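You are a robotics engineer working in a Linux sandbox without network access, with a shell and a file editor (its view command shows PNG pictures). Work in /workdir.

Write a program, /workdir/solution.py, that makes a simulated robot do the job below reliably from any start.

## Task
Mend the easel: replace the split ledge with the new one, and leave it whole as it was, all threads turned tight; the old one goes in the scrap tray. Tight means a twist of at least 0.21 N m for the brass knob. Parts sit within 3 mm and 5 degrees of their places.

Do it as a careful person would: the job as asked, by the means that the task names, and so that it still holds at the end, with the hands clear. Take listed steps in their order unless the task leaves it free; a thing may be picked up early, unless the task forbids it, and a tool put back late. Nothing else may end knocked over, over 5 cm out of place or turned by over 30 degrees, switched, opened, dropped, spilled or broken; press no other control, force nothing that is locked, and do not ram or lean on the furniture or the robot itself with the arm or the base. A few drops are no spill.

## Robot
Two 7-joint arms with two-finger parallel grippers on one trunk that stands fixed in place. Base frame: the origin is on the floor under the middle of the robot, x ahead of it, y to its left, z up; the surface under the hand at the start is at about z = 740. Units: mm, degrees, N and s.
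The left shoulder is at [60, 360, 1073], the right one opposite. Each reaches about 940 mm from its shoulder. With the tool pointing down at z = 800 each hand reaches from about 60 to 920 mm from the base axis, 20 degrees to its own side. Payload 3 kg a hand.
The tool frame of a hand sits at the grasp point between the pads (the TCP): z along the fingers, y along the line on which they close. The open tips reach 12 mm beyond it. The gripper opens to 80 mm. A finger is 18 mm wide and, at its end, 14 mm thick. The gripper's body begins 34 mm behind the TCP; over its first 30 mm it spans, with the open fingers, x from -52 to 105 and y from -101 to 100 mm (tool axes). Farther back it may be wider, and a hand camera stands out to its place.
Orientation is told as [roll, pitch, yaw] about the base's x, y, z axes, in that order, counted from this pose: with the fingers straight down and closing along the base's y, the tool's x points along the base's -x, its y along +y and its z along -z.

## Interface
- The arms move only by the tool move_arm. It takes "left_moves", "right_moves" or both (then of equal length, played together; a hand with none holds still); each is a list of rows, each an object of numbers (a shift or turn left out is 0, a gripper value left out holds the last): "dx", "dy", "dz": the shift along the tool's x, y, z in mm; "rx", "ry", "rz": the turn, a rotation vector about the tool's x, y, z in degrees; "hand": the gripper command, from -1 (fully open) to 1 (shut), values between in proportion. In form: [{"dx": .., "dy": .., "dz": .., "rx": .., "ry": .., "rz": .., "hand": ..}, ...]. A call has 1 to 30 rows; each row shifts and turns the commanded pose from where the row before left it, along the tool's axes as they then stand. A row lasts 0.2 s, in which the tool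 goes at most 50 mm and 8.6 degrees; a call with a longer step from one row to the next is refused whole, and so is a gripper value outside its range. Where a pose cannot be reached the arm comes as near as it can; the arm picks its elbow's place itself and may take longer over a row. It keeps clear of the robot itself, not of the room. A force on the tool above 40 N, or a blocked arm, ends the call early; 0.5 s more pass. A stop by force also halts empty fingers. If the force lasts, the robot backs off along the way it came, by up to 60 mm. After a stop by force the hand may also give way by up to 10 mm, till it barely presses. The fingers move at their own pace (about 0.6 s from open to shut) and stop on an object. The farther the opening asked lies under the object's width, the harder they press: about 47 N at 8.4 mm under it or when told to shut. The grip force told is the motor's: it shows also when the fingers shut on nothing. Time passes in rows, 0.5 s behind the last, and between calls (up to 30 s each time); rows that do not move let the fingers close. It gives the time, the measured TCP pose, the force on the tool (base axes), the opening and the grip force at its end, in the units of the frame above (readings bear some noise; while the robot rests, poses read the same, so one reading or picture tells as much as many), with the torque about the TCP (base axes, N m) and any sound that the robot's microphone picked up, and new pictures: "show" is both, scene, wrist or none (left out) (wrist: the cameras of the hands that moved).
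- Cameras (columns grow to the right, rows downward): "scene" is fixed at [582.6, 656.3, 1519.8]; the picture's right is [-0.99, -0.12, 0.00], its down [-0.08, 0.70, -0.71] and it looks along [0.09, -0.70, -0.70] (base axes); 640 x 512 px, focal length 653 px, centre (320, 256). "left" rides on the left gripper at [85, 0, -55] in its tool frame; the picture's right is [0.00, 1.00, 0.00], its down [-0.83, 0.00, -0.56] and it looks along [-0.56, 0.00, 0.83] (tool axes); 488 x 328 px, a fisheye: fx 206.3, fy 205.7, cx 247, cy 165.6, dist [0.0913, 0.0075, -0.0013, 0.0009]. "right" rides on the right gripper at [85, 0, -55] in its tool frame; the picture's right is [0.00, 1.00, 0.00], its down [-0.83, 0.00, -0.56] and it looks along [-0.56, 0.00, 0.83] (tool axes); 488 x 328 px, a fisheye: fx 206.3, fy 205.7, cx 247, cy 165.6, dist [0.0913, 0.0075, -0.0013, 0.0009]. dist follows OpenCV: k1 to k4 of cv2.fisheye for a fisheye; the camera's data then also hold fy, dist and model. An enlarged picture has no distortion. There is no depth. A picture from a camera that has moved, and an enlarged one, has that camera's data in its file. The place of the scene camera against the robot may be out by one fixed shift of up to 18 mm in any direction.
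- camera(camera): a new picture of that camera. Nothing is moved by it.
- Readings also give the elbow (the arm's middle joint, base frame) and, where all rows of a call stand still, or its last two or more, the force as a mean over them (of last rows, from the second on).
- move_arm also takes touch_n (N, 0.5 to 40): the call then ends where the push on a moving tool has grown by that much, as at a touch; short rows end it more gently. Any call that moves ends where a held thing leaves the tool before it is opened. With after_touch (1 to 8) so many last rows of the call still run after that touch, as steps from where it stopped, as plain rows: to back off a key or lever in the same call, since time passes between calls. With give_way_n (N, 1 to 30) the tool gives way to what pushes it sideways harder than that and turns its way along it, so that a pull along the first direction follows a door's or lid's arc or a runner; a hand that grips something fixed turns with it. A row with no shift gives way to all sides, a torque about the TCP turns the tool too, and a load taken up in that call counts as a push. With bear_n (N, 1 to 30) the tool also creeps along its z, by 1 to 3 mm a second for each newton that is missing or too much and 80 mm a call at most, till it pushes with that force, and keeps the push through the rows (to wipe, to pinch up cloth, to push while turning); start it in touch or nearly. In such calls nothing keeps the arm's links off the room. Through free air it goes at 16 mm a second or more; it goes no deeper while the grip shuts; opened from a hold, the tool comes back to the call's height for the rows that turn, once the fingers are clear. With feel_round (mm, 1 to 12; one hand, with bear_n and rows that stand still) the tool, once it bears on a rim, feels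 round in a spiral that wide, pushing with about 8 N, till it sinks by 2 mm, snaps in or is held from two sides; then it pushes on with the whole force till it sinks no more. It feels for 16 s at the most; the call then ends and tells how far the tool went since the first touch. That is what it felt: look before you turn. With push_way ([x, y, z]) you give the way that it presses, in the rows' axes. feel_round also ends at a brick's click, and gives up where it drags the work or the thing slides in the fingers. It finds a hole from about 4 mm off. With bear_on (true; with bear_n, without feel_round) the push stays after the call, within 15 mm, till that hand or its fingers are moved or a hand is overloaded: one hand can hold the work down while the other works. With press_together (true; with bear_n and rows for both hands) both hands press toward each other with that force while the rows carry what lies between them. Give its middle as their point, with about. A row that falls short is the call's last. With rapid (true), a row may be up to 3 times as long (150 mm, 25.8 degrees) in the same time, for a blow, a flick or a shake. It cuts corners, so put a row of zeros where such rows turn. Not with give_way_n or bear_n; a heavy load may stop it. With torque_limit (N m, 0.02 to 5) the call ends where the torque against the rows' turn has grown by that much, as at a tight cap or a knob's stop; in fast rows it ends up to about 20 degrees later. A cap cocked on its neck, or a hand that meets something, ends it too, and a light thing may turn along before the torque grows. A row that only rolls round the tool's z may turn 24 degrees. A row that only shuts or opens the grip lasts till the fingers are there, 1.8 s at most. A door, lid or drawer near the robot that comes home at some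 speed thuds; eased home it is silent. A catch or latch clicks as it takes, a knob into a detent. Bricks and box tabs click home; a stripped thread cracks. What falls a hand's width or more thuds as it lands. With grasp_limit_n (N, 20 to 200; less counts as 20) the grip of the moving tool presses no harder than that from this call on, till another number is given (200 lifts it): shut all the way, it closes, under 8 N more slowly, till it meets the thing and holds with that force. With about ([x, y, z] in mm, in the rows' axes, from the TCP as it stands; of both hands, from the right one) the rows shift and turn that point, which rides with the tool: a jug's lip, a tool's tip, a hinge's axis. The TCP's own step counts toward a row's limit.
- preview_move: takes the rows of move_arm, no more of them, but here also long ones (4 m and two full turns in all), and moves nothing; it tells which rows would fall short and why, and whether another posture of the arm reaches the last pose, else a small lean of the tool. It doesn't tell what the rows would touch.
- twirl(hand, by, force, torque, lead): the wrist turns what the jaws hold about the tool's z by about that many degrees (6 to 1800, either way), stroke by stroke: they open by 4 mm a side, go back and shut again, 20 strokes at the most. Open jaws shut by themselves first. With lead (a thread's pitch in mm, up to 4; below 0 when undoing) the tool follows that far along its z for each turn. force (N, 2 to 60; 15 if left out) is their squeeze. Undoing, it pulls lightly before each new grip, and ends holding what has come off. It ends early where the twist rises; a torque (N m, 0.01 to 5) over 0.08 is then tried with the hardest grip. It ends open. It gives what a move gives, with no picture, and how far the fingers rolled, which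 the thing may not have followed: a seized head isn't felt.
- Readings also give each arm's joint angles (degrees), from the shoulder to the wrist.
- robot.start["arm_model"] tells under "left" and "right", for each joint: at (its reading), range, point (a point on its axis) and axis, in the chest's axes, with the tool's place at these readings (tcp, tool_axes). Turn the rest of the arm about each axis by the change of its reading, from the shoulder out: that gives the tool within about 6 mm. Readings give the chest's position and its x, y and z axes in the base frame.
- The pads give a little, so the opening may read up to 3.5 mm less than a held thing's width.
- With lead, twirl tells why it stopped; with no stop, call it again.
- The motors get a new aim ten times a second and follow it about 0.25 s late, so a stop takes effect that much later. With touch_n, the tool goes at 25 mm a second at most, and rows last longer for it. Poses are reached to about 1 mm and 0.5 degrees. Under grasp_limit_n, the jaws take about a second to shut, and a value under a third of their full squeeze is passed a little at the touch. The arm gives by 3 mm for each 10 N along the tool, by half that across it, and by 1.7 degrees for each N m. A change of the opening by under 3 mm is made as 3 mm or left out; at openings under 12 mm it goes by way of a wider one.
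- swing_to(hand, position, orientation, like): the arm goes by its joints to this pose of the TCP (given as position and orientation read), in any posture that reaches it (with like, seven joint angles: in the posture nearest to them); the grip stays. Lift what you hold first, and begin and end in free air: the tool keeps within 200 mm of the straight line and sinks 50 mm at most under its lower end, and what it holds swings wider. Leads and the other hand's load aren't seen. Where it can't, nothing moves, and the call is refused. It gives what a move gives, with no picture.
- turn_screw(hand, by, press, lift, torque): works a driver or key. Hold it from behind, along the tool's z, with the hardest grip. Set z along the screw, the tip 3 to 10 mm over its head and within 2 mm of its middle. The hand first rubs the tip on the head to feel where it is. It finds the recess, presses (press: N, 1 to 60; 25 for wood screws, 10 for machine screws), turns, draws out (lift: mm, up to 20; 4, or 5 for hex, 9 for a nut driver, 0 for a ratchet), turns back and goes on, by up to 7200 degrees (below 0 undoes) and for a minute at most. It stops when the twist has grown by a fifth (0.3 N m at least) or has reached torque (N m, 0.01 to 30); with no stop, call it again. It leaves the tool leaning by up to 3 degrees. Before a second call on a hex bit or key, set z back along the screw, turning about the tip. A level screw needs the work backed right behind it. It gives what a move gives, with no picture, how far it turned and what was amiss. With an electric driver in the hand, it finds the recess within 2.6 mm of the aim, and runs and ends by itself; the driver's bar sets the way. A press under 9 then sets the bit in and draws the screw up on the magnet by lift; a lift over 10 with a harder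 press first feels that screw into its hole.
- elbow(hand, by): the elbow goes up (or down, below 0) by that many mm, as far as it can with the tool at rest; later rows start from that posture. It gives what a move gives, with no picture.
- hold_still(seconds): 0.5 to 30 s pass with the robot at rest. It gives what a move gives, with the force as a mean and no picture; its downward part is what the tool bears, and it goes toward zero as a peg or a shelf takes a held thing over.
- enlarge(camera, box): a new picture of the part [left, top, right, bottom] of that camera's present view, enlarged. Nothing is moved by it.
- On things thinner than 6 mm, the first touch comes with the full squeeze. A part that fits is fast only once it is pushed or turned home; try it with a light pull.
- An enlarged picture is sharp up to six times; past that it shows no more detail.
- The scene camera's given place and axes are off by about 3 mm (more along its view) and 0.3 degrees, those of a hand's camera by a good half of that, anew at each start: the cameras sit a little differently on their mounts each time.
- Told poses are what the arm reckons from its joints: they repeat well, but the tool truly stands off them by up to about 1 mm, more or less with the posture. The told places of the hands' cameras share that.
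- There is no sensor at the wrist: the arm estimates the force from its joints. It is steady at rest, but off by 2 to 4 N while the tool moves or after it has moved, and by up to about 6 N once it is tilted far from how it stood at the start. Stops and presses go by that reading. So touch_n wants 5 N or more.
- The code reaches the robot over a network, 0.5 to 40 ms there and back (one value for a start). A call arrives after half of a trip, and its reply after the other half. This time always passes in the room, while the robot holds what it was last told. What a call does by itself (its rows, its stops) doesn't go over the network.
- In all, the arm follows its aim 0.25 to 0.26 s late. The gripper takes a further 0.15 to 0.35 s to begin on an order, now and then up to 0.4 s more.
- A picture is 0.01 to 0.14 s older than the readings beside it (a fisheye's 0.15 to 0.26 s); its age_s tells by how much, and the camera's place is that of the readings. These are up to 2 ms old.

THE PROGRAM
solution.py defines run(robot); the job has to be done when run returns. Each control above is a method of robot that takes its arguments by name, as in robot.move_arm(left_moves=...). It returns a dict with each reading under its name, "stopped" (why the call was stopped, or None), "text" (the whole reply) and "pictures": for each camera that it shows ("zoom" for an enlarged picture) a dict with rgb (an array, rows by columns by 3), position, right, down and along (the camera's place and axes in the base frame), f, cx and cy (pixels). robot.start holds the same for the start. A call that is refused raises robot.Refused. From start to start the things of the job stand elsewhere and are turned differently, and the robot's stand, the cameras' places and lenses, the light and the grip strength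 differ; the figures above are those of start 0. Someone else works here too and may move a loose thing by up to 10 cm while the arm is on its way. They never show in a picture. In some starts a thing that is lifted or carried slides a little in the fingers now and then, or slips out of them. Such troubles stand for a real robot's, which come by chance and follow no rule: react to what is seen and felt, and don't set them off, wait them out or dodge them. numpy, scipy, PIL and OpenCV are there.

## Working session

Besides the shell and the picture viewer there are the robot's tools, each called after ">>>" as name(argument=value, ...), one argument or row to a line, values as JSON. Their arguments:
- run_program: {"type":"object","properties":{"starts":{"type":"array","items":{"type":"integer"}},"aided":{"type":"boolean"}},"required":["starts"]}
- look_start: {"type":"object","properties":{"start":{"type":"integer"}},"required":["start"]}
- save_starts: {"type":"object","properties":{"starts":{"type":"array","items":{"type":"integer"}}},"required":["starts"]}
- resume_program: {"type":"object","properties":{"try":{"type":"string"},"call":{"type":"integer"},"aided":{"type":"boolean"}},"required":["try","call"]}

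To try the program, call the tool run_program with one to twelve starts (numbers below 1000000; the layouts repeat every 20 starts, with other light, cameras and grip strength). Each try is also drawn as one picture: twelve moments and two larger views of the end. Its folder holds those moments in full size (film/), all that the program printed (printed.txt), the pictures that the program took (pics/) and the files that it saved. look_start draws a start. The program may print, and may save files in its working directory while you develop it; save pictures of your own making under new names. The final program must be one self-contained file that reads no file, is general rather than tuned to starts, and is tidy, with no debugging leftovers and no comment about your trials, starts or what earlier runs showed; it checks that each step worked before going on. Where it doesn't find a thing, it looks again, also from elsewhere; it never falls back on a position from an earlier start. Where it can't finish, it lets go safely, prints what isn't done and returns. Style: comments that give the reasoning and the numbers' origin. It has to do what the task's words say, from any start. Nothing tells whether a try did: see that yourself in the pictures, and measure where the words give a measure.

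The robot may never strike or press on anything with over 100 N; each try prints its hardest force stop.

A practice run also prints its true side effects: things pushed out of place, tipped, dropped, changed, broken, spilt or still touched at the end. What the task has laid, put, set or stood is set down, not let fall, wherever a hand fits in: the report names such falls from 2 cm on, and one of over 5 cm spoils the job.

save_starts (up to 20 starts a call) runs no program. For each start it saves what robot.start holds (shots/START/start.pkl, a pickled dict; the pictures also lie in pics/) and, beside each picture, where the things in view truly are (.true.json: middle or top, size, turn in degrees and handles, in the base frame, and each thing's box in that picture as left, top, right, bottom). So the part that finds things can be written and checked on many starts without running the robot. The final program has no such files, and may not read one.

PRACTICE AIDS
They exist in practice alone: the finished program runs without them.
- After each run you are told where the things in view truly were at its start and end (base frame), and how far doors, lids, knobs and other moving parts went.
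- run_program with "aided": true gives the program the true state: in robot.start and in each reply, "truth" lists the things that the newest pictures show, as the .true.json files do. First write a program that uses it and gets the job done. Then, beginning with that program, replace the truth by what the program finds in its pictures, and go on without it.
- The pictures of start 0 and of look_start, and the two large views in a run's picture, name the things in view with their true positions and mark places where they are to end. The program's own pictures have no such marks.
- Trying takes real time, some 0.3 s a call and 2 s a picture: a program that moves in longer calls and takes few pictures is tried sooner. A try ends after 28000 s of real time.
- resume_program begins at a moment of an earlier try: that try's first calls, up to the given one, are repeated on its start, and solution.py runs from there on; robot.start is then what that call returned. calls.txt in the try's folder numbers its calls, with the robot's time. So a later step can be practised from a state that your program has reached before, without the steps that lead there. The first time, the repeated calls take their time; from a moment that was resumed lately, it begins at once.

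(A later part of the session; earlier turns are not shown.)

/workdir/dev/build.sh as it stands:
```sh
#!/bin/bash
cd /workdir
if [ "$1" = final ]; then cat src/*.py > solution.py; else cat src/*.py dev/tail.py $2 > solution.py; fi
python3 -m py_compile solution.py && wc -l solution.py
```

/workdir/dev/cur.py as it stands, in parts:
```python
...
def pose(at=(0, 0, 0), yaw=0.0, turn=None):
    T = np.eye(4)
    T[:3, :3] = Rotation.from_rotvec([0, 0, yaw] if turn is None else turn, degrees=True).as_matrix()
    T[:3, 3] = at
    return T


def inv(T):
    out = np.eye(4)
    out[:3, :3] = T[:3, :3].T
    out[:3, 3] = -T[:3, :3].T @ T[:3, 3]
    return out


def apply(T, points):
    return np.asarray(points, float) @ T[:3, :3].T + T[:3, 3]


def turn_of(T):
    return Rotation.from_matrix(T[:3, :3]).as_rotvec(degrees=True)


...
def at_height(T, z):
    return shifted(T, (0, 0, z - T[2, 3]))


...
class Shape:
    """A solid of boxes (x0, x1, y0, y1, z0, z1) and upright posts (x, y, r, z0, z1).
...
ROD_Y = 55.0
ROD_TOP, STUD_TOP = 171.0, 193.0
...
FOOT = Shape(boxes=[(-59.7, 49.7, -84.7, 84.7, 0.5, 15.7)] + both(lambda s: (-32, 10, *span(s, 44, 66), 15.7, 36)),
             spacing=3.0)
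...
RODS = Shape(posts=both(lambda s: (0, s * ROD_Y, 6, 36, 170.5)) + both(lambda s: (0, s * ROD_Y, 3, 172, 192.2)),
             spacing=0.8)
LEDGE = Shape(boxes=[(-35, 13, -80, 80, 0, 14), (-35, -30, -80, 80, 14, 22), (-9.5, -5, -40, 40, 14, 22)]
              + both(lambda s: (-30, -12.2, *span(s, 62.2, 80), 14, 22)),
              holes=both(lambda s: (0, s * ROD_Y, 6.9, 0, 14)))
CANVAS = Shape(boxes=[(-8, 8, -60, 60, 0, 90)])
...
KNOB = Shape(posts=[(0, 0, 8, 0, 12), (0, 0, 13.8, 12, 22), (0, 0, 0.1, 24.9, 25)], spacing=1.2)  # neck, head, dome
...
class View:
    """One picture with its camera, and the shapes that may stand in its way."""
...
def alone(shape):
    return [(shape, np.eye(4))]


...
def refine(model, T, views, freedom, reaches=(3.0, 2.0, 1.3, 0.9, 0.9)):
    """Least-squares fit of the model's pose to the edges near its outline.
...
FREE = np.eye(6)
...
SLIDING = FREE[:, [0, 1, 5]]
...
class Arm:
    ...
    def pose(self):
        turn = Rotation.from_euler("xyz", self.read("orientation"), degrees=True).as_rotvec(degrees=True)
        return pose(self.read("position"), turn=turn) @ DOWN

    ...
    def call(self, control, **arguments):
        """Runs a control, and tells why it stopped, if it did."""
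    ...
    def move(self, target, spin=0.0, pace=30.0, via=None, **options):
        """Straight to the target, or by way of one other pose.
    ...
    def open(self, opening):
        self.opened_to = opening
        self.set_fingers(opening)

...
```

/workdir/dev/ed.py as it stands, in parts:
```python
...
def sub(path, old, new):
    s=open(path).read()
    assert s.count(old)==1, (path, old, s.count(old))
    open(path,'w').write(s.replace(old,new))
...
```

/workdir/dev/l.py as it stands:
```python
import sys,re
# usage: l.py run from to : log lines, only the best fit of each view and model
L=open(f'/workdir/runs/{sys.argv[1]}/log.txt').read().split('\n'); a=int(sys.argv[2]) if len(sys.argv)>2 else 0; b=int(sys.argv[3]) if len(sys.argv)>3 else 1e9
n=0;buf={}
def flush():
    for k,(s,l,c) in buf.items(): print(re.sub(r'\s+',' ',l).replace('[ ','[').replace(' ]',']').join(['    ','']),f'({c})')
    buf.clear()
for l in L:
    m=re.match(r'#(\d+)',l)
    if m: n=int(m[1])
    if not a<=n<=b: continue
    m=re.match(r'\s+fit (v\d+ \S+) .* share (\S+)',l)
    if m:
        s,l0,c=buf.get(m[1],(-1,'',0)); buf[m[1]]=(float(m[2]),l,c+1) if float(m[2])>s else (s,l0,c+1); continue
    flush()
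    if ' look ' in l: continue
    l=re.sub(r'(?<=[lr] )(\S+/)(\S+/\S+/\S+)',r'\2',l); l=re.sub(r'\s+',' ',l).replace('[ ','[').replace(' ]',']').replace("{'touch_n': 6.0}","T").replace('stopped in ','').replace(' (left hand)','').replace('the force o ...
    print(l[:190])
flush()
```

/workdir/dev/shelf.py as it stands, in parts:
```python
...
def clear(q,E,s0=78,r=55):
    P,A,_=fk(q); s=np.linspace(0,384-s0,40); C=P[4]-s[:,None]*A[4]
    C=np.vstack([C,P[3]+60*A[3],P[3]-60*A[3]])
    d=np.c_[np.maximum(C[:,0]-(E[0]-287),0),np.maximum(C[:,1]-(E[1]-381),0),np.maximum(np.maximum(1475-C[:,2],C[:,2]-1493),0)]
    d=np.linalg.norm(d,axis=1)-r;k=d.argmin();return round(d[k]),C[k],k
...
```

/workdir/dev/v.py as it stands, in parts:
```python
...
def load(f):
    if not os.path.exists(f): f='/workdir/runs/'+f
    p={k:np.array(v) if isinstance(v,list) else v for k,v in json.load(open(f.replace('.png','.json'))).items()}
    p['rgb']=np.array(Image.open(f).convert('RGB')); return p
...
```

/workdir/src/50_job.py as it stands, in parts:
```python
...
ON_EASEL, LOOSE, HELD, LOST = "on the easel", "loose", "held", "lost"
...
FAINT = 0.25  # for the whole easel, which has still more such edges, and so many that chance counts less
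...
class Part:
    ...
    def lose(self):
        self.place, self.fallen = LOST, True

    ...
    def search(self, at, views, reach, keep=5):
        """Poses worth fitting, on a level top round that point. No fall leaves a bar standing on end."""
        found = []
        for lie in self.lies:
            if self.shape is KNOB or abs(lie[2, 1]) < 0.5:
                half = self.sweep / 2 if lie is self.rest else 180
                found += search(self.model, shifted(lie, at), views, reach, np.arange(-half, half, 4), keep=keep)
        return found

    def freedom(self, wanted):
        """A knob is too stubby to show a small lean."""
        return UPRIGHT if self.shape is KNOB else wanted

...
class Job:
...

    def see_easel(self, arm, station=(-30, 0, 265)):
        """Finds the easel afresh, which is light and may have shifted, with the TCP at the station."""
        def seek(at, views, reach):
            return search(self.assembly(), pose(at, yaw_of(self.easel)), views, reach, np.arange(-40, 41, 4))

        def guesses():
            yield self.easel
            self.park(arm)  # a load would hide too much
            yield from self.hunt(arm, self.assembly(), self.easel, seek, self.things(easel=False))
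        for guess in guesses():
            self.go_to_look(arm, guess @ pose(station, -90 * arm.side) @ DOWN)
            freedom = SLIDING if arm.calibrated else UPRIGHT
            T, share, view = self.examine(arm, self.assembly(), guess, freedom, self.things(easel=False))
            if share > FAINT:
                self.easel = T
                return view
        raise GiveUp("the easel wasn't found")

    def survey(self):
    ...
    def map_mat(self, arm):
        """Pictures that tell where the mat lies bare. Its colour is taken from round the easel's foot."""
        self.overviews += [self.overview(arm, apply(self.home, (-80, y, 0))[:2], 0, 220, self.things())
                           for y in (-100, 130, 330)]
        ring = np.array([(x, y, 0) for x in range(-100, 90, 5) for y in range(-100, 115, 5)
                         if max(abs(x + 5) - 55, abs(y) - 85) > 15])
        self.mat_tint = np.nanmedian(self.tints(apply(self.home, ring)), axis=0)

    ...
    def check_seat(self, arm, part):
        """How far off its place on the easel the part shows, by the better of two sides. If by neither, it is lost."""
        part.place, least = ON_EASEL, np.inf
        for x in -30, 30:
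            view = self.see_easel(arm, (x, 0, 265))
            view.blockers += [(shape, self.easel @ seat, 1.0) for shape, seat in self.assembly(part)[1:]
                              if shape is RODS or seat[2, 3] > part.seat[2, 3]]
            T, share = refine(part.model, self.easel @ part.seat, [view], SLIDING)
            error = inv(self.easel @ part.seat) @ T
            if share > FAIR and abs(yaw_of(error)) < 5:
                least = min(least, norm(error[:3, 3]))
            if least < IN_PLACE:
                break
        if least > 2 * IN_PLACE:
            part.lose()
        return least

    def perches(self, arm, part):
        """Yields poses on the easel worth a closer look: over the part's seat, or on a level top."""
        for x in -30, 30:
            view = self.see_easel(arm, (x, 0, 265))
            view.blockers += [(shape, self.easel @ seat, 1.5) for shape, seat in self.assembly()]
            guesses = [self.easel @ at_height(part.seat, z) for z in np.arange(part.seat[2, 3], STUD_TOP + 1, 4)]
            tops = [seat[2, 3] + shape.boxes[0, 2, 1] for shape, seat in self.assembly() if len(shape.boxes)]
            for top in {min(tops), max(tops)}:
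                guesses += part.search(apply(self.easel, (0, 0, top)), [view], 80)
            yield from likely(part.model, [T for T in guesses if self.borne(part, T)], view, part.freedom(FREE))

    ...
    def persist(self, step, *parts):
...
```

```bash
cd /workdir; python3 dev/l.py 047_start57 345 400 | cut -c1-190
```

```text
#345 607s l reach_round/feel_to/move T [618. 228.1 784.7] [-0.1 0.6 61.9] F[0.3 0.7 1.2] Tz 0.04 w47.5 g0.1 q7 68 
#346 609s l reach_round/feel_to/move T [618.2 227.9 776.3] [-0.1 0.1 61.4] F[-1.3 0.7 1.6] Tz 0.08 w47.5 g0.1 q7 68 
     fit v347 LEDGE [603.38 245.11 749.52] [-0.17 0.36 151.58] share 0.84 moved [-0.92 0.43 0.01] (3)
 ends v347 LEDGE 0.87
#348 610s l pick/reach_round/move T [616.9 228.6 777.3] [-0.1 0.1 61.9] F[-1.2 0.8 0.6] Tz 0.0 w47.5 g0.0 q7 68 
#349 611s l pick/clasp/set_fingers [617. 228.5 777.3] [-0.1 0.1 61.9] F[-1.3 0.9 0.5] Tz 0.01 w29.0 g43.7 q7 68 
#350 613s l withdraw/rise/move [616.5 229. 826.6] [-0.1 0.1 61.9] F[0.2 0.2 -1.1] Tz -0.06 w29.0 g43.6 q7 69 
#351 614s l go/travel/move [611.4 216.8 827.5] [-0.2 0.1 52.4] F[-1.7 1.7 -0.9] Tz -0.03 w29.0 g44.1 q7 62 
#352 616s l go/travel/move [609.4 216.2 991.] [-0.1 0.1 52.5] F[-0.4 0.3 -1.3] Tz -0.07 w29.0 g43.6 q7 66 
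#353 620s l go/travel/move [521.8 31.4 991.8] [0. -0.3 -89.3] F[-0.8 1.5 -1.] Tz 0.08 w29.0 g44.0 q7 -53 
     fit v354 EASEL [624.03 33.11 749.1] [0. 0. 0.44] share 0.59 moved [2.06 1.1 0.] (3)
     fit v354 RODS [623.97 33.16 749.1] [0. 0. 0.46] share 0.60 moved [-0.06 0.04 0.] (1)
== see_load left
     fit v355 LEDGE [542.93 23.79 957.7] [2.81 0.02 0.7] share 0.63 moved [1.06 -2.38 -0.73] (28)
 ends v355 LEDGE 0.85
 in hand [-1.17 1.03 6.74] [-0. 3.11 -0.]
== park left
#356 642s l go/travel/move [521.8 31.4 998.7] [0.1 -0.1 -89.3] F[-0.1 1.2 -2.5] Tz 0.01 w29.0 g44.3 q7 -53 
#357 645s l go/travel/move [669.2 214.1 998.8] [0.3 -2.7 -90.] F[-1.8 0. -0.3] Tz -0.08 w28.8 g43.4 q7 -79 
#358 646s l go/travel/move [667. 214.8 833.9] [-0.1 -2.5 -90.] F[-0.4 -0.7 -1.1] Tz 0.04 w28.8 g44.6 q7 -80 
#359 648s l go/travel/move [693.4 245.1 833.] [0. -3.2 -90.] F[-2.7 -0.5 -1.8] Tz -0.05 w28.8 g44.1 q7 -84 
== see_load left
     fit v360 LEDGE [714.52 235.38 798.73] [-0.69 0. 0.] share 0.65 moved [0.09 -0.14 -0.62] (1)
 ends v360 LEDGE 0.82
 ends v360 LEDGE 0.82
 in hand [-0.99 1.12 7.44] [-0. 2.51 -0.]
#361 650s l set_down/feel_to/move T [692.9 245. 791.] [-0.3 -2.5 -90.] F[-1.4 0.3 1.3] Tz 0.19 w28.8 g44.2 q7 -83 
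#362 653s l set_down/feel_to/move T [693.5 245.1 782.1] [0.2 -2.7 -90.5] F[-1.6 1.3 1.1] Tz 0.14 w29.0 g44.1 q7 -84 STOP row 9: touch; the commanded pose now li 
#363 654s l set_down/feel_to/move T [692.1 244.4 782.3] [0.1 -2.6 -90.] F[-1.3 1.2 0.9] Tz 0.12 w29.0 g43.9 q7 -83 STOP row 3: touch; the commanded pose now li 
#364 655s l set_down/feel_to/move T [693.2 245.3 782.] [-0.3 -2.4 -90.] F[-0.7 0.9 -0.1] Tz 0.11 w29.0 g43.9 q7 -83 STOP row 4: touch; the commanded pose now li 
#365 656s l let_go/open/set_fingers [693.2 245.3 782.] [-0.3 -2.4 -90.] F[-0.8 1. 0.5] Tz 0.1 w48.0 g0.0 q7 -83 
#366 657s l withdraw/rise/move [693.5 245. 811.3] [-0.3 -2.4 -90.] F[-0.4 0.7 0.] Tz -0.06 w48.0 g0.1 q7 -83 
!! put_on Setback('the new ledge sat badly in the fingers')
== put_on new ledge
#367 659s l go/travel/move [693.6 244.1 844.7] [-0.1 0.1 -89.9] F[-0.6 1.5 -0.3] Tz -0.12 w48.0 g0.2 q7 -80 
     fit v368 LEDGE [714.4 235.79 750.04] [0.43 0.6 -0.06] share 0.84 moved [-0.34 1.56 2.58] (3)
 ends v368 LEDGE 0.68
#369 660s l reach_round/open/set_fingers [693.6 244. 844.7] [-0.1 0.1 -89.9] F[-0.6 1.5 -0.3] Tz -0.13 w48.0 g0.0 q7 -80 
#370 661s l go/travel/move [694.8 244. 811.5] [-0.4 0.2 -89.9] F[-1.5 2. -0.1] Tz 0.01 w48.0 g0.0 q7 -80 
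#371 663s l reach_round/feel_to/move T [694.3 243.9 785.] [-0.5 0.3 -90.4] F[-1.1 1.1 1.] Tz 0.1 w48.0 g0.0 q7 -80 
#372 664s l reach_round/feel_to/move T [694.7 243.4 777.8] [-0.5 0.3 -89.9] F[-1.1 1.4 1.3] Tz 0.04 w48.0 g0.1 q7 -80 
     fit v373 LEDGE [714.35 235.93 749.15] [0.38 0.56 -0.07] share 0.77 moved [-0.07 0.14 -0.84] (3)
 ends v373 LEDGE 0.78
#374 666s l pick/reach_round/move T [695. 243.5 776.4] [-0.5 0.3 -89.9] F[-0.7 0.9 2.1] Tz 0.05 w48.0 g0.1 q7 -80 
#375 667s l pick/clasp/set_fingers [694.6 243.3 776.3] [-0.4 0.6 -89.9] F[-0.8 1. 2.4] Tz -0.02 w29.3 g43.9 q7 -79 
#376 669s l withdraw/rise/move [694.5 243.8 826.3] [-0.4 0.7 -89.9] F[-1.4 1. -1.1] Tz -0.03 w29.3 g43.5 q7 -79 
#377 670s l go/travel/move [670.5 213.3 828.4] [-0.4 0.7 -89.9] F[-0.6 2.2 -0.3] Tz -0.05 w29.3 g43.7 q7 -76 
#378 672s l go/travel/move [670.9 214.5 990.8] [-0.4 0.7 -89.9] F[-0.7 1.2 -1.] Tz 0.06 w29.3 g43.8 q7 -76 
#379 674s l go/travel/move [523.4 32.1 992.] [0. -0.3 -89.7] F[-0.5 0.9 -0.5] Tz 0.01 w29.3 g44.0 q7 -53 
     fit v380 EASEL [624.27 34.13 749.1] [0. 0. 0.63] share 0.69 moved [0.3 0.97 0.] (1)
     fit v380 RODS [624.21 34.15 749.1] [0. 0. 0.68] share 0.74 moved [-0.06 0.02 0.] (1)
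== see_load left
     fit v381 LEDGE [544.71 23.38 965.54] [-0.92 -0. 0.3] share 0.69 moved [1.27 -1.15 0.41] (1)
 ends v381 LEDGE 0.90
 ends v381 LEDGE 0.90
 in hand [-0.4 1.26 -0.41] [-0. -0.62 -0.]
#382 676s l go/travel/move [556. 36.3 989.3] [0. 0.2 -89.7] F[-2.3 0.5 -1.3] Tz -0.08 w29.3 g44.4 q7 -55 
#383 677s l go/travel/move [554.5 35.8 991.3] [0. 0.2 -89.2] F[-1.9 0.5 -1.3] Tz -0.12 w29.3 g43.7 q7 -54 
#384 678s l go/travel/move [603. 42.9 990.] [0. 0.2 -89.2] F[0. 0. 0.2] Tz 0.02 w0.0 g30.6 q7 -58 STOP row 3: the held thing left the tool; the commanded pose is now the measured one 
!! put_on Setback('the new ledge slipped out of the fingers')
#385 679s l back_off/open/set_fingers [603. 42.9 989.9] [0. 0.2 -89.2] F[-0.1 0. 0.3] Tz 0.01 w48.0 g0.0 q7 -58 
== put_on new ledge
== recover left new ledge
== check_seat left new ledge
#386 680s l go/travel/move [594.1 33.6 1014.1] [0. 0.2 -89.2] F[-0.3 1.9 0.2] Tz 0.03 w48.0 g0.1 q7 -56 
     fit v387 EASEL [624.04 33.83 749.1] [0. 0. 0.78] share 0.12 moved [-0.18 -0.32 0.] (3)
== park left
#388 685s l go/travel/move [624.2 34.4 1049.5] [-0.1 -0.1 -90.1] F[-2. 0.8 -0.6] Tz -0.01 w48.0 g0.1 q7 -59 
     fit v389 EASEL [616.73 37.37 749.1] [0. 0. -4.4] share 0.25 moved [0.52 1.22 0.] (10)
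#390 691s l go/travel/move [623.8 34.1 1049.1] [-0.2 -0.3 -0.1] F[-1.6 1.3 -0.3] Tz 0.02 w48.0 g0.2 q7 29 
     fit v391 EASEL [623.24 34.17 749.1] [0. 0. 0.65] share 0.24 moved [-0.97 2.03 0.] (10)
#392 698s l go/travel/move [593.5 34. 1013.8] [0. 0.1 -89.2] F[-0.6 0.4 2.6] Tz 0.06 w48.0 g0.1 q7 -56 
     fit v393 EASEL [623.77 34.94 749.1] [0. 0. 0.88] share 0.11 moved [0.55 0.84 0.] (3)
#394 704s l go/travel/move [624.3 34. 1049.] [-0.1 0. 180.] F[-1.2 0.8 -0.3] Tz -0.04 w48.0 g0.0 q7 -147 
     fit v395 EASEL [623.93 35.01 749.1] [0. 0. 1.18] share 0.31 moved [-0.28 0.86 0.] (10)
#396 711s l go/travel/move [594. 34.6 1014.5] [-0.3 -0.2 -88.9] F[0. -0.1 0.] Tz -0.02 w48.0 g0.0 q7 -56 
     fit v397 EASEL [623.84 34.52 749.1] [0. 0. 0.67] share 0.13 moved [-0.11 -0.51 0.] (3)
#398 715s l go/travel/move [703.3 -24.1 1049.] [0.2 0. -90.] F[-0.2 1.2 0.4] Tz 0.1 w48.0 g0.0 q7 -57 
     fit v399 EASEL [624.16 34.65 749.1] [0. 0. 0.82] share 0.29 moved [-1.48 -0.9 0.] (10)
#400 721s l go/travel/move [593.9 34.2 1014.7] [0. 0.2 -88.9] F[1.5 -0.1 1.6] Tz -0.01 w48.0 g0.2 q7 -56 
```

```bash
cd /workdir; python3 dev/l.py 047_start14 404 445 | cut -c1-190
```

```text
#404 739s l go/travel/move [500.3 301.2 880.1] [-0.5 35.8 71.] F[3.6 1.6 -2.1] Tz -0.04 w13.9 g35.0 q7 36 
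#405 741s l go/travel/move [500.5 300.7 965.] [-0.1 35.4 71.3] F[3.3 2.4 -2.6] Tz -0.11 w13.9 g34.6 q7 45 
#406 747s l go/travel/move [429.2 285.2 966.2] [-0.5 -42.7 -84.4] F[2.7 2.8 -0.2] Tz -0.21 w13.9 g34.5 q7 -103 
#407 748s l go/travel/move [426.8 285. 965.5] [-0.3 -45. -89.6] F[2.7 3.1 -1.9] Tz -0.12 w13.9 g35.0 q7 -107 
#408 749s l go/travel/move [428.1 285.6 961.3] [-0.3 -45. -89.6] F[2.5 1.3 0.4] Tz -0.12 w13.9 g35.2 q7 -108 
== see_load left
     fit v409 LEDGE [436.01 285.17 904.31] [-69.41 -69.02 69.9] share 0.91 moved [1.12 -1.02 0.77] (1)
 ends v409 LEDGE 0.75
 ends v409 LEDGE 0.75
 in hand [-1.4 1.12 -0.07] [0. -0.51 0.]
#410 753s l set_down/feel_to/move T [426.4 285.4 894.6] [0.1 -44.4 -90.4] F[3.6 4.3 0.1] Tz -0.15 w13.9 g35.0 q7 -118 
#411 755s l set_down/feel_to/move T [426.9 285.6 886.9] [0.4 -44.8 -90.1] F[3.4 2.4 1.2] Tz -0.21 w13.9 g35.4 q7 -119 STOP row 7: touch; the commanded pose now li 
#412 756s l set_down/feel_to/move T [426.3 286.7 886.8] [0.1 -44.3 -89.9] F[2.3 3.3 1.1] Tz -0.16 w13.9 g35.1 q7 -119 STOP row 3: touch; the commanded pose now li 
#413 757s l let_go/open/set_fingers [426.8 285.7 887.] [0.1 -44.4 -89.9] F[1.9 2.5 -0.6] Tz -0.12 w32.8 g0.0 q7 -119 
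#414 759s l withdraw/rise/move [426.7 285.9 946.8] [0.1 -44.3 -89.9] F[2.3 1.3 -2.5] Tz -0.38 w32.8 g0.1 q7 -110 
== recover left new ledge
#415 761s l go/travel/move [423.6 276.2 950.1] [-0.1 0. -90.] F[1.3 3.2 0.4] Tz -0.02 w32.8 g0.0 q7 -67 
#417 764s l go/travel/move [423.9 275.7 950.1] [0. 0.1 -0.1] F[1.5 1.2 1.] Tz 0.22 w32.8 g0.1 q7 16 
     fit v416 LEDGE [434.68 286.33 829.94] [-69.37 -69.31 69.16] share 0.87 moved [0.19 -0.63 -0.3] (14)
 ends v416 LEDGE 0.98
 ends v418 LEDGE 0.86
     fit v416 LEDGE [434.68 286.16 830.13] [-69.37 -69.31 69.16] share 0.90 moved [0. -0.17 0.19] (2)
     fit v418 LEDGE [434.72 286.35 829.76] [-69.37 -69.31 69.16] share 0.86 moved [0.04 0.01 -0.18] (1)
 ends v416 LEDGE 0.98
 ends v418 LEDGE 0.86
     fit v416 LEDGE [434.68 286.16 830.13] [-69.37 -69.31 69.16] share 0.90 moved [0. -0.17 0.19] (2)
     fit v418 LEDGE [434.72 286.35 829.76] [-69.37 -69.31 69.16] share 0.86 moved [0.04 0.01 -0.18] (1)
 ends v416 LEDGE 0.28
     fit v416 LEDGE [418.68 257.94 763.9] [-6.13 89.74 7.03] share 0.25 moved [0. 0. 0.05] (1)
 ends v416 LEDGE 0.15
 confirm new ledge guess [-91.08 251.39 80.14] [-69.01 -69.71 69.4] -> [-90.88 250.76 79.84] [-69.27 -69.48 69.32] share 0.86 borne True
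#419 777s l reach_round/open/set_fingers [423.9 275.7 950.1] [0. 0.1 -0.2] F[1.5 1.2 0.9] Tz 0.22 w64.7 g0.0 q7 16 
#420 778s l go/travel/move [423.2 275.5 943.7] [0. 0.1 -0.2] F[3. 2.2 2.] Tz 0.2 w64.7 g0.0 q7 16 
#421 780s l reach_round/feel_to/move T [424. 275.3 903.7] [0.1 -0.4 0.3] F[2.4 1.7 0.3] Tz 0.34 w64.7 g0.1 q7 17 
#422 782s l reach_round/feel_to/move T [423.1 275.1 896.4] [0. 0.1 -0.2] F[2.1 3.2 1.7] Tz 0.13 w64.7 g0.0 q7 16 
     fit v423 LEDGE [434.91 286.28 829.82] [-69.72 -68.76 68.61] share 0.85 moved [0.23 -0.05 -0.12] (3)
 ends v423 LEDGE 0.78
#424 783s l pick/reach_round/move T [424. 275.6 895.6] [0.1 -0.4 -0.7] F[1.7 2. 1.3] Tz 0.28 w64.7 g0.1 q7 15 
#425 785s l pick/clasp/set_fingers [424. 275.6 895.6] [0.2 -0.4 -0.7] F[1.6 1.9 1.2] Tz 0.28 w47.8 g35.1 q7 15 
#426 786s l withdraw/rise/move [424.6 276. 958.8] [0.1 -0.4 -0.7] F[2.6 1.9 -0.7] Tz 0.02 w47.8 g34.8 q7 17 
== park left
#427 791s l go/travel/move [423.5 254.2 958.] [-0.1 -0.1 -89.6] F[3.1 2. 0.3] Tz 0.06 w47.8 g35.3 q7 -65 
== see_load left
     fit v428 LEDGE [435.12 244.11 892.03] [-89.68 -0.23 0.39] share 0.90 moved [0.66 0.59 -0.17] (1)
 ends v428 LEDGE 0.82
 ends v428 LEDGE 0.82
 in hand [0.47 0.67 -0.11] [-0. 0.42 -0.]
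#429 794s l set_down/feel_to/move T [422.5 254.4 904.3] [-0.1 -0.2 -90.1] F[1.5 1.4 1.4] Tz 0.4 w47.8 g35.4 q7 -67 
#430 796s l set_down/feel_to/move T [422.7 254.3 895.9] [0.1 -0.6 -90.1] F[3.1 0.9 1.1] Tz 0.13 w47.8 g34.8 q7 -69 STOP row 8: touch; the commanded pose now li 
#431 797s l set_down/feel_to/move T [423. 254.5 895.9] [0.1 -0.7 -90.1] F[2.3 2.3 0.7] Tz 0.06 w47.8 g34.6 q7 -69 STOP row 4: touch; the commanded pose now li 
#432 798s l let_go/open/set_fingers [423. 254.4 895.9] [0.1 -0.7 -90.1] F[2.7 2.3 0.4] Tz 0.04 w65.0 g0.0 q7 -69 
#433 800s l withdraw/rise/move [422.6 255. 943.7] [0.1 -0.7 -90.1] F[2.1 1.8 -0.1] Tz -0.09 w65.0 g0.0 q7 -66 
#434 801s l go/travel/move [424. 259.9 957.9] [-0.2 0.1 -90.1] F[2.6 1.1 0.5] Tz -0.08 w65.0 g0.1 q7 -66 
     fit v435 LEDGE [435.2 243.48 829.75] [-89.92 -0.51 0.18] share 0.93 moved [0.44 -0.14 -0.34] (3)
 ends v435 LEDGE 0.86
#436 802s l reach_round/open/set_fingers [423.9 259.9 957.8] [-0.2 0.1 -90.1] F[2.6 1.1 0.6] Tz -0.06 w65.0 g0.1 q7 -66 
#437 804s l go/travel/move [424.8 259.7 946.8] [0.4 -45. -89.8] F[2.1 2.2 -0.6] Tz -0.14 w65.0 g0.1 q7 -113 
#438 807s l reach_round/feel_to/move T [423.6 260.1 895.7] [0.1 -44.6 -89.6] F[2.3 3.7 -1.4] Tz -0.15 w65.0 g0.0 q7 -122 
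#439 809s l reach_round/feel_to/move T [423.8 259.6 887.5] [0.3 -45. -89.7] F[2.6 2.7 0.] Tz -0.05 w65.0 g0.1 q7 -124 
     fit v440 LEDGE [434.86 244.16 829.43] [-89.92 -0.57 0.25] share 0.87 moved [-0.34 0.68 -0.32] (3)
 ends v440 LEDGE 0.73
#441 810s l pick/reach_round/move T [423.5 260.8 887.4] [0.3 -45. -89.7] F[1.9 2.6 -0.2] Tz -0.01 w65.0 g0.0 q7 -124 
#442 812s l pick/clasp/set_fingers [423.5 260.9 887.5] [0.3 -45. -89.7] F[2. 2.5 -0.3] Tz -0.04 w47.8 g35.4 q7 -124 
#443 813s l withdraw/rise/move [423.3 260.4 955.8] [0.2 -44.5 -89.5] F[2. 3.1 -1.4] Tz -0.22 w37.7 g0.1 q7 -111 STOP row 5: the held thing left the tool; the commanded pose is now the measur
!! put_on Setback('the new ledge slipped out of the fingers')
#444 814s l back_off/open/set_fingers [423.3 260.7 955.4] [0.2 -44.6 -89.5] F[3. 4.2 -2.1] Tz -0.27 w64.7 g0.2 q7 -111 
== put_on new ledge
== recover left new ledge
#445 816s l go/travel/move [423.6 255.5 950.4] [-0.1 0.3 -89.8] F[1.7 1.6 0.3] Tz 0.0 w64.7 g0.2 q7 -66 
```

```bash
cd /workdir; python3 dev/l.py 047_start14 445 452 | cut -c1-190 | head -30; python3 - <<'EOF'
import cv2, numpy as np
ims=[cv2.imread(f'runs/047_start57/v{n:04d}.png') for n in (387,389,391,395)]
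ims=[cv2.resize(i,(440,440)) for i in ims]
cv2.imwrite('dev/m.png',np.hstack(ims))
EOF
```

```text
#445 816s l go/travel/move [423.6 255.5 950.4] [-0.1 0.3 -89.8] F[1.7 1.6 0.3] Tz 0.0 w64.7 g0.2 q7 -66 
#447 820s l go/travel/move [423.6 255.3 950.4] [-0.3 0.1 -0.2] F[2. 1.4 1.1] Tz 0.03 w64.7 g0.1 q7 18 
     fit v446 LEDGE [433.77 245.04 834.68] [-89.81 0.93 -1.59] share 0.29 moved [-0.86 0.93 4.5] (15)
 ends v446 LEDGE 0.27
     fit v446 LEDGE [460.28 253.7 783.89] [-69.5 -70.02 -70.05] share 0.22 moved [0.19 -0. -0.13] (1)
 ends v446 LEDGE 0.09
     fit v446 LEDGE [414.68 262.85 751.79] [-0.69 -0.33 -82.2] share 0.08 moved [-0.03 0.65 0.14] (1)
 ends v446 LEDGE 0.06
 confirm new ledge guess [-90.77 208.53 80.08] [-89.5 -0.79 0.57] -> [-91.54 209.58 84.66] [-89.83 0.61 -1.21] share 0.00 borne False
#449 834s l go/travel/move [434.7 243.3 1049.7] [0.1 -0.1 -89.9] F[1.8 0.2 -0.1] Tz -0.08 w64.7 g0.1 q7 -64 
     fit v450 LEDGE [353.57 116.06 784.68] [0.21 -95.55 0.18] share 0.43 moved [0.7 0. -0.42] (56)
#451 850s l go/travel/move [343.3 116.6 943.6] [0.1 -0.1 -89.9] F[2.7 0.3 -0.3] Tz -0.06 w64.7 g0.1 q7 -47 
#452 851s l go/travel/move [343.7 116.1 892.5] [0. 0.3 -89.9] F[1.9 0.5 0.3] Tz 0.06 w64.7 g0.1 q7 -47 
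```

View /workdir/dev/m.png

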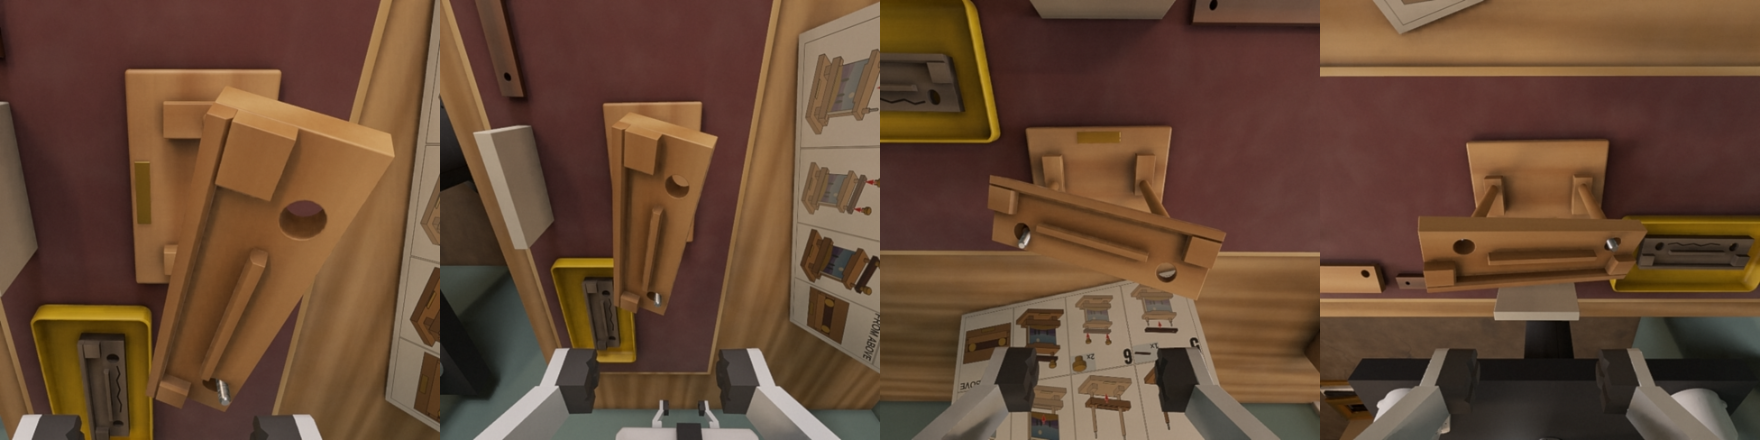

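```bash
cd /workdir/dev; cat f.py; cat > t16.py <<'EOF'
from cur import *
import pickle, time, cur
def view_of(run,n):
    fits=pickle.load(open(f'/workdir/runs/{run}/fits.pkl','rb')); f=[f for f in fits if f['n']==n][0]
    v=View.__new__(View); v.frame,v.focal,v.centre,v.dist=f['frame'],f['focal'],f['centre'],None
    v.rgb=cv2.imread(f'/workdir/runs/{run}/v{n:04d}.png')[...,::-1].copy(); v.size=np.array(v.rgb.shape[1::-1]); v._edges={}
    v.blockers=[(getattr(cur,s) if isinstance(s,str) else Shape(boxes=s,spacing=50),B,m) for s,B,m in f['blockers']]
    return v
if __name__=='__main__':
  E=pose((624.2,34.15,749.1),0.68)
  for n in (387,393,397):
    v=view_of('047_start57',n); v.blockers+=[(FOOT,E,1.5),(RODS,E,1.5)]
    t=time.time(); res=[]
    for side,yaw,(z,tilt),roll in product((1,-1),range(-24,25,8),((171,11),(171,-7),(171,-20)),(0,-15)):
        G=E@pose((0,side*ROD_Y,z),yaw)@pose(turn=(-side*tilt,roll,0))@pose((0,-side*ROD_Y,0))
        T,s=refine(alone(LEDGE),G,[v],SLIDING,(5,3,2)); T,s=refine(alone(LEDGE),T,[v],FREE,(3,2,1.5))
        res.append((s,(side,yaw,z,tilt,roll),T))
    res.sort(key=lambda r:-r[0]); print(n,time.time()-t)
    for s,k,T in res[:5]:
        T2,s2=refine(alone(LEDGE),T,[v],FREE); L=inv(E)@T2
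        print('  ',round(s,2),k,round(s2,2),L[:3,3].round(1),turn_of(L).round(1),apply(T2,LEDGE.middle).round())
EOF
python3 t16.py
```

```text
# usage: f.py run cols n [n ...]   draws the best fit per model on those views
from v import *
import pickle
def views(run):
    d='/workdir/runs/'+run; fits=pickle.load(open(d+'/fits.pkl','rb')); return d,fits
def mkview(d,f):
    p=dict(right=f['frame'][:3,0],down=f['frame'][:3,1],along=f['frame'][:3,2],position=f['frame'][:3,3],f=f['focal'][0],cx=f['centre'][0],cy=f['centre'][1],rgb=np.array(Image.open(f"{d}/v{f['n']:04d}.png").convert('RGB')))
    return View(p,[(globals()[s] if isinstance(s,str) else Shape(boxes=s.reshape(-1,6),spacing=50.),B,m) for s,B,m in f['blockers']])
def mkmodel(f): return [(globals()[s],o) for s,o in f['model']]
if __name__=='__main__':
    ims=[];cols=int(sys.argv[1]);k=float(os.environ.get('K',1.3))
    for a in sys.argv[2:]:
        if not a.isdigit(): d,fits=views(a); continue
        fs=[f for f in fits if f['n']==int(a)]; best={}
        for f in fs:
            key=tuple(s for s,_ in f['model'])
            if key not in best or f['share']>best[key]['share']: best[key]=f
        v=mkview(d,fs[0]); im=draw(v,[(mkmodel(f),f['T']) for f in best.values()] if not os.environ.get('RAW') else [],k)
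        cv2.putText(im,a+' '+' '.join(f"{f['share']:.2f}" for f in best.values()),(5,20),0,.6,(255,255,0),2); ims.append(im)
    sheet(ims,cols)
387 5.363189458847046
   0.61 (-1, -8, 171, 11, -15) 0.62 [  8.8   0.4 184.1] [ 15.2 -15.6 -11. ] [619.  34. 941.]
   0.46 (-1, -16, 171, 11, -15) 0.38 [ 14.3  -4.6 175. ] [  7.9 -20.6 -14.7] [625.  32. 931.]
   0.4 (-1, -8, 171, -7, -15) 0.33 [ 10.5  -0.8 162.6] [ -6.9  -8.5 -12. ] [623.  37. 921.]
   0.39 (-1, -16, 171, -7, -15) 0.27 [ 14.2  -2.6 169.9] [ -6.2 -14.3 -16.1] [626.  36. 927.]
   0.38 (1, -8, 171, -20, -15) 0.3 [ -5.5   1.9 154.9] [ 19.4 -18.9  -9.9] [605.  35. 911.]
393 4.496638774871826
   0.76 (-1, -8, 171, 11, -15) 0.73 [  8.5  -2.5 181.1] [ 16.  -16.5 -10.7] [619.  31. 938.]
   0.41 (-1, -16, 171, -7, -15) 0.34 [ 14.6  -1.5 169.9] [ -5.5 -16.5 -15.7] [626.  37. 926.]
   0.4 (1, -8, 171, -20, -15) 0.29 [ -5.8   2.8 153.6] [ 19.3 -19.2  -9.9] [604.  36. 909.]
   0.4 (-1, -8, 171, -7, -15) 0.33 [  9.6   0.6 165.1] [ -7.   -8.2 -11.9] [622.  38. 923.]
   0.39 (1, -8, 171, -7, -15) 0.27 [ -8.3   1.5 163.1] [  8.3 -16.9 -10.8] [602.  36. 920.]
397 4.943513631820679
   0.74 (-1, -8, 171, 11, -15) 0.73 [  8.5  -2.8 181.5] [ 16.  -16.6 -11. ] [619.  31. 938.]
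   0.41 (1, -8, 171, -20, -15) 0.31 [ -5.6   2.8 153.5] [ 20.  -18.4  -9.8] [605.  36. 909.]
   0.41 (-1, -16, 171, 11, -15) 0.29 [ 10.7  -3.8 177. ] [  7.7 -13.3 -14.9] [622.  32. 934.]
   0.4 (-1, -8, 171, -7, -15) 0.33 [9.800e+00 1.000e-01 1.653e+02] [ -6.   -8.5 -12.1] [622.  38. 923.]
   0.4 (-1, -16, 171, -7, -15) 0.32 [ 14.3  -2.  169.7] [ -5.3 -15.4 -16. ] [626.  36. 926.]
```

```bash
cd /workdir/dev; cat > e36.py <<'EOF'
from ed import *
sub(J, '''        """Poses worth fitting, on a level top round that point. No fall leaves a bar standing on end."""
        found = []
        for lie in self.lies:
            if self.shape is KNOB or abs(lie[2, 1]) < 0.5:
''', '''        """Poses worth fitting, on a level top round that point. A bar only lands on end if it fell so."""
        found = []
        for lie in self.lies:
            if self.shape is KNOB or abs(lie[2, 1]) < 0.5 or lie[2, 1] * self.pose[2, 1] > 0.7:
''')
sub(J, '''    def freedom(self, wanted):
''', '''    def hooked(self):
        """Poses on the easel of a bar that one stud has caught: its other end lies on the other stud, or hangs."""
        if self.shape in (KNOB, CANVAS):
            return []
        return [pose((0, side * ROD_Y, ROD_TOP), yaw) @ pose(turn=(-side * rise, roll, 0)) @ pose((0, -side * ROD_Y, 0))
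                for side, yaw, rise, roll in product((1, -1), range(-24, 25, 8), (14, 6, -7, -20), (0, -15))]

    def freedom(self, wanted):
''')
sub(J, '''    def see_easel(self, arm, station=(-30, 0, 265)):
        """Finds the easel afresh, which is light and may have shifted, with the TCP at the station."""
''', '''    def see_easel(self, arm, station=(-30, 0, 265), covered=False):
        """Finds the easel afresh, which is light and may have shifted, with the TCP at the station.

        While a fallen part may cover it, an easel that doesn't show is taken to stand where it last did.
        """
''')
sub(J, '''            if share > FAINT:
                self.easel = T
                return view
''', '''            if share > FAINT:
                self.easel = T
            if share > FAINT or covered:
                return view
''')
sub(J, '''        part.place, least = ON_EASEL, np.inf
        for x in -30, 30:
            view = self.see_easel(arm, (x, 0, 265))
''', '''        covered, part.place, least = part.place == LOST, ON_EASEL, np.inf
        for x in -30, 30:
            view = self.see_easel(arm, (x, 0, 265), covered)
''')
sub(J, '''        """Yields poses on the easel worth a closer look: over the part's seat, or on a level top."""
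        for x in -30, 30:
            view = self.see_easel(arm, (x, 0, 265))
''', '''        """Yields poses on the easel worth a closer look: over the part's seat, on the studs or on a level top."""
        for x in -30, 30:
            view = self.see_easel(arm, (x, 0, 265), covered=True)
''')
sub(J, '''            tops = [seat[2, 3]''', '''            guesses += [self.easel @ T for T in part.hooked()]
            tops = [seat[2, 3]''')
EOF
python3 e36.py; cd ..; awk 'length>120' src/*.py; grep -n "camera \|tray \[" runs/047_start57/log.txt | cut -c1-200; grep -n "set_down/let_go/open" runs/047_start57/log.txt | cut -c1-150; grep -n "def borne" -A8 src/50_job.py
```

```text
30:   camera [-0.83  0.17 -0.18] [-0.   -0.08 -0.01] easel [623.78  35.65 750.16] [ 0.    0.   -0.07]
41:   camera [-0.83  0.17  0.89] [-0.   -0.08 -0.01] easel [623.78  35.65 749.1 ] [ 0.    0.   -0.07]
57:   tray [ 519.   -202.73  749.1 ] [ 0.    0.   -0.07]
568:   camera [ 1.18 -1.17  0.1 ] [ 0.02 -0.07  0.  ] easel [622.38  32.95 750.87] [0.   0.   0.96]
570:   camera [ 1.18 -1.17  1.87] [ 0.02 -0.07  0.  ] easel [622.38  32.95 749.1 ] [0.   0.   0.96]
597:   tray [ 519.   -201.23  749.1 ] [ 0.    0.   -0.07]
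271:#137 237s l take_off/park/set_down/let_go/open/set_fingers  [633.  416.2 768.3] [  0.2   0.  -89.9] F[-1.   0.6  1.7] Tz 0.13 w46.0 g0.1 q7 -97  
430:#236 400s l take_off/park/set_down/let_go/open/set_fingers  [553.7 417.2 768.3] [  0.    0.1 -90. ] F[-1.   1.   1.5] Tz 0.06 w46.0 g0.2 q7 -94  
463:#257 433s l take_off/park/set_down/let_go/open/set_fingers  [462.9 196.6 762.5] [  0.1   0.  -90.2] F[ 0.1 -0.1  0.7] Tz -0.04 w42.0 g0.2 q7 -55  
499:#279 472s l take_off/park/set_down/let_go/open/set_fingers  [474.4 365.6 769.8] [ -9.6   0.3 -90.2] F[0.9 0.6 1.3] Tz 0.0 w66.2 g0.1 q7 -84  
533:#299 512s l take_off/park/set_down/let_go/open/set_fingers  [462.6  44.8 819. ] [ -0.2  -0.6 -90.3] F[ 0.  -0.3  0.5] Tz -0.05 w33.7 g0.0 q7 -40  
636:#336 593s r scrap/set_down/let_go/open/set_fingers  [ 513.5 -209.9  780. ] [ 0.   0.  89.7] F[-0.1  0.1 -0.8] Tz 0.09 w48.4 g0.0 q7 -58 el[ 262.  
720:#365 656s l put_on/lower_onto_seat/line_up/park/set_down/let_go/open/set_fingers  [693.2 245.3 782. ] [ -0.3  -2.4 -90. ] F[-0.8  1.   0.5] Tz 0.1
268:    def borne(self, part, T):
269-        """Whether the part, at T, would rest on something and not in it, to the 4 mm by which a fit may be out."""
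270-        points, others = apply(T, part.shape.points), self.things(part)
271-        heights = points[:, 2] - self.floor
272-        sunk = heights < np.where(self.on_mat(points), -4, -13)  # beside the board, the table is 9 mm lower
273-        if sunk.any() or any(shape.contains(apply(inv(at), points), 4).any() for shape, at in others):
274-            return False
275-        return min(heights.min(), gap([(part.shape, T)], others)) < 4
276-
```

```bash
cd /workdir; cat > dev/x_res57.py <<'EOF'


# test harness: resumes 047_start57 after the ledge's slip, then drops it near the studs
import itertools as _it
class _Rob:
    def __init__(self, robot, start): self._r, self.start = robot, start
    def __getattr__(self, k): return getattr(self._r, k)
TRIES = 4
_hunt0 = Job.hunt
def _hunt(self, *a, **k): return _it.islice(_hunt0(self, *a, **k), 3)
Job.hunt = _hunt
_seen = {}
_call1 = Arm.call
def _call2(self, control, **kw):
    stop = _call1(self, control, **kw)
    if control == 'enlarge':
        t = self.readings.get('truth') or []
        t = t.get('things', t) if isinstance(t, dict) else t
        for name in {o['name'] for o in t}: _seen[name] = [o for o in t if o['name'] == name]
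    return stop
Arm.call = _call2
_recover1 = Job.recover
def _recover(self, arm, part):
    _seen.clear()
    try: _recover1(self, arm, part)
    finally:
        print('   TRUTH', [(apply(inv(self.easel), o['centre']).round().astype(int).tolist(), o['tilt']) for o in _seen.get(part.name, [])], flush=True)
Job.recover = _recover
def _run0(robot):
    start = _pickle.load(open('/workdir/shots/17/start.pkl', 'rb'))
    j = Job(_Rob(robot, start)); arm = j.left; arm.readings.update({k: v for k, v in robot.start.items() if k != 'pictures'})
    arm.lens_pose = arm.pose; arm.call('camera', camera='left'); arm.lens = View(arm.readings['pictures']['left'])
    arm.camera_error = pose((-0.83, 0.17, 0.89), turn=(0, -0.08, 0)); arm.calibrated = True
    j.home = pose((623.78, 35.65, 749.1), 0); j.easel = pose((624.2, 34.15, 749.1), 0.68); j.left.midline = j.right.midline = 35.6
    j.tray = pose((519, -201, 749.1))
    for p, T in ((j.knobs[0], pose((633, 416, 749.1))), (j.knobs[1], pose((553.7, 417, 749.1))), (j.crown, pose((463, 196, 749.1))), (j.old, pose((534, -201, 752))),
                 (j.holder, pose((483, 366, 749.1)) @ j.holder.rest), (j.canvas, pose((462, 36, 749.1)))):
        p.place, p.pose = LOOSE, T
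    j.new.pose = pose((623, 35, 963)); j.new.lose()
    arm.open(48); arm.rise(40)
    j.map_mat(arm)
    t0 = _time.time()
    part = j.new
    try:
        for off in None, (-8, 0), (-14, 3), (-5, 5), (-22, 0), (-32, 0):
            if _time.time() - t0 > 700: break
            if off:
                j.persist(j.pick, arm, part)
                H = j.easel @ pose((*off, 215)) @ inv(part.in_hand)
                arm.move(at_height(arm.pose, H[2, 3])); arm.move(H)
                arm.call('move_arm', left_moves=[{'hand': 1 - (arm.opening + 5) / 40}, {}, {}])
                part.pose = arm.pose @ part.in_hand; arm.load = None; part.lose(); arm.open(48)
                print('DROP', off, '#', _S['n'])
            j.persist(j.put_on, part)
    except (Setback, GiveUp) as e: print('FAILED', e)
EOF
dev/build.sh dev dev/x_res57.py
```

```text
1930 solution.py
```

>>> resume_program(
  try="047_start57",
  call=385,
  aided=true,
)

```text
start 57: the program ran to its end; ended at 1398 s after 230 calls; force stops 0; side effects: easel ledge on the floor; picture: runs/048_start57/film.png
truly, at the start (base frame, mm): new ledge middle [612.0, 240.0, 760.0], turned 62.0 degrees; little canvas middle [602.0, 35.0, 844.0], turned -90.0 degrees; canvas holder middle [611.0, 35.0, 892.0], turned -90.0 degrees; crown bar middle [622.0, 35.0, 927.0], turned -90.0 degrees; brass knob middle [622.0, 90.0, 945.0], turned -90.0 degrees; brass knob middle [622.0, -20.0, 945.0], turned -90.0 degrees; split ledge middle [611.0, 35.0, 796.0], turned -90.0 degrees; easel scrap top [517.0, -200.0, 753.0], turned -90.0 degrees; scrap tray middle [517.0, -200.0, 763.0], turned -90.0 degrees
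truly, at the end (base frame, mm): new ledge middle [314.0, -23.0, 11.0], turned -114.0 degrees; little canvas middle [593.0, 225.0, 794.0], turned -90.0 degrees; canvas holder middle [472.0, 366.0, 756.0], turned -90.0 degrees; crown bar middle [463.0, 196.0, 755.0], turned -90.0 degrees; brass knob middle [633.0, 415.0, 761.0], turned 155.0 degrees; brass knob middle [554.0, 416.0, 761.0], turned 169.0 degrees; split ledge middle [523.0, -201.0, 764.0], turned -91.0 degrees; easel scrap top [517.0, -200.0, 753.0], turned -90.0 degrees; repair job board middle [577.0, 35.0, 744.0], turned -90.0 degrees; easel foot middle [618.0, 34.0, 845.0], turned -89.0 degrees; scrap tray middle [517.0, -200.0, 763.0], turned -90.0 degrees; leaflet middle [916.0, -1.0, 873.0], turned -75.0 degrees
rec new ledge 1 0.62 loo [-5, -3, 189] [0.3, 0.3, 0.9] #19
   TRUTH [([-7, -3, 189], 23)]
DROP (-8, 0) # 62
rec new ledge 5 0.61 loo [-110, -9, 11] [0.0, -0.0, 1.0] #101
   TRUTH [([-111, -10, 11], 0)]
Trying again: the hand had no room at the new ledge.
DROP (-14, 3) # 169
rec new ledge 9 0.25 los [-25, 4, 226] [0.0, 0.0, 1.0] #230
   TRUTH [([-311, -53, -738], 0)]
FAILED the new ledge wasn't found lying so that it can be taken
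real 1149 cpu 423 calls 230 offs [inf, 0.3, inf, 0.3, inf]
```

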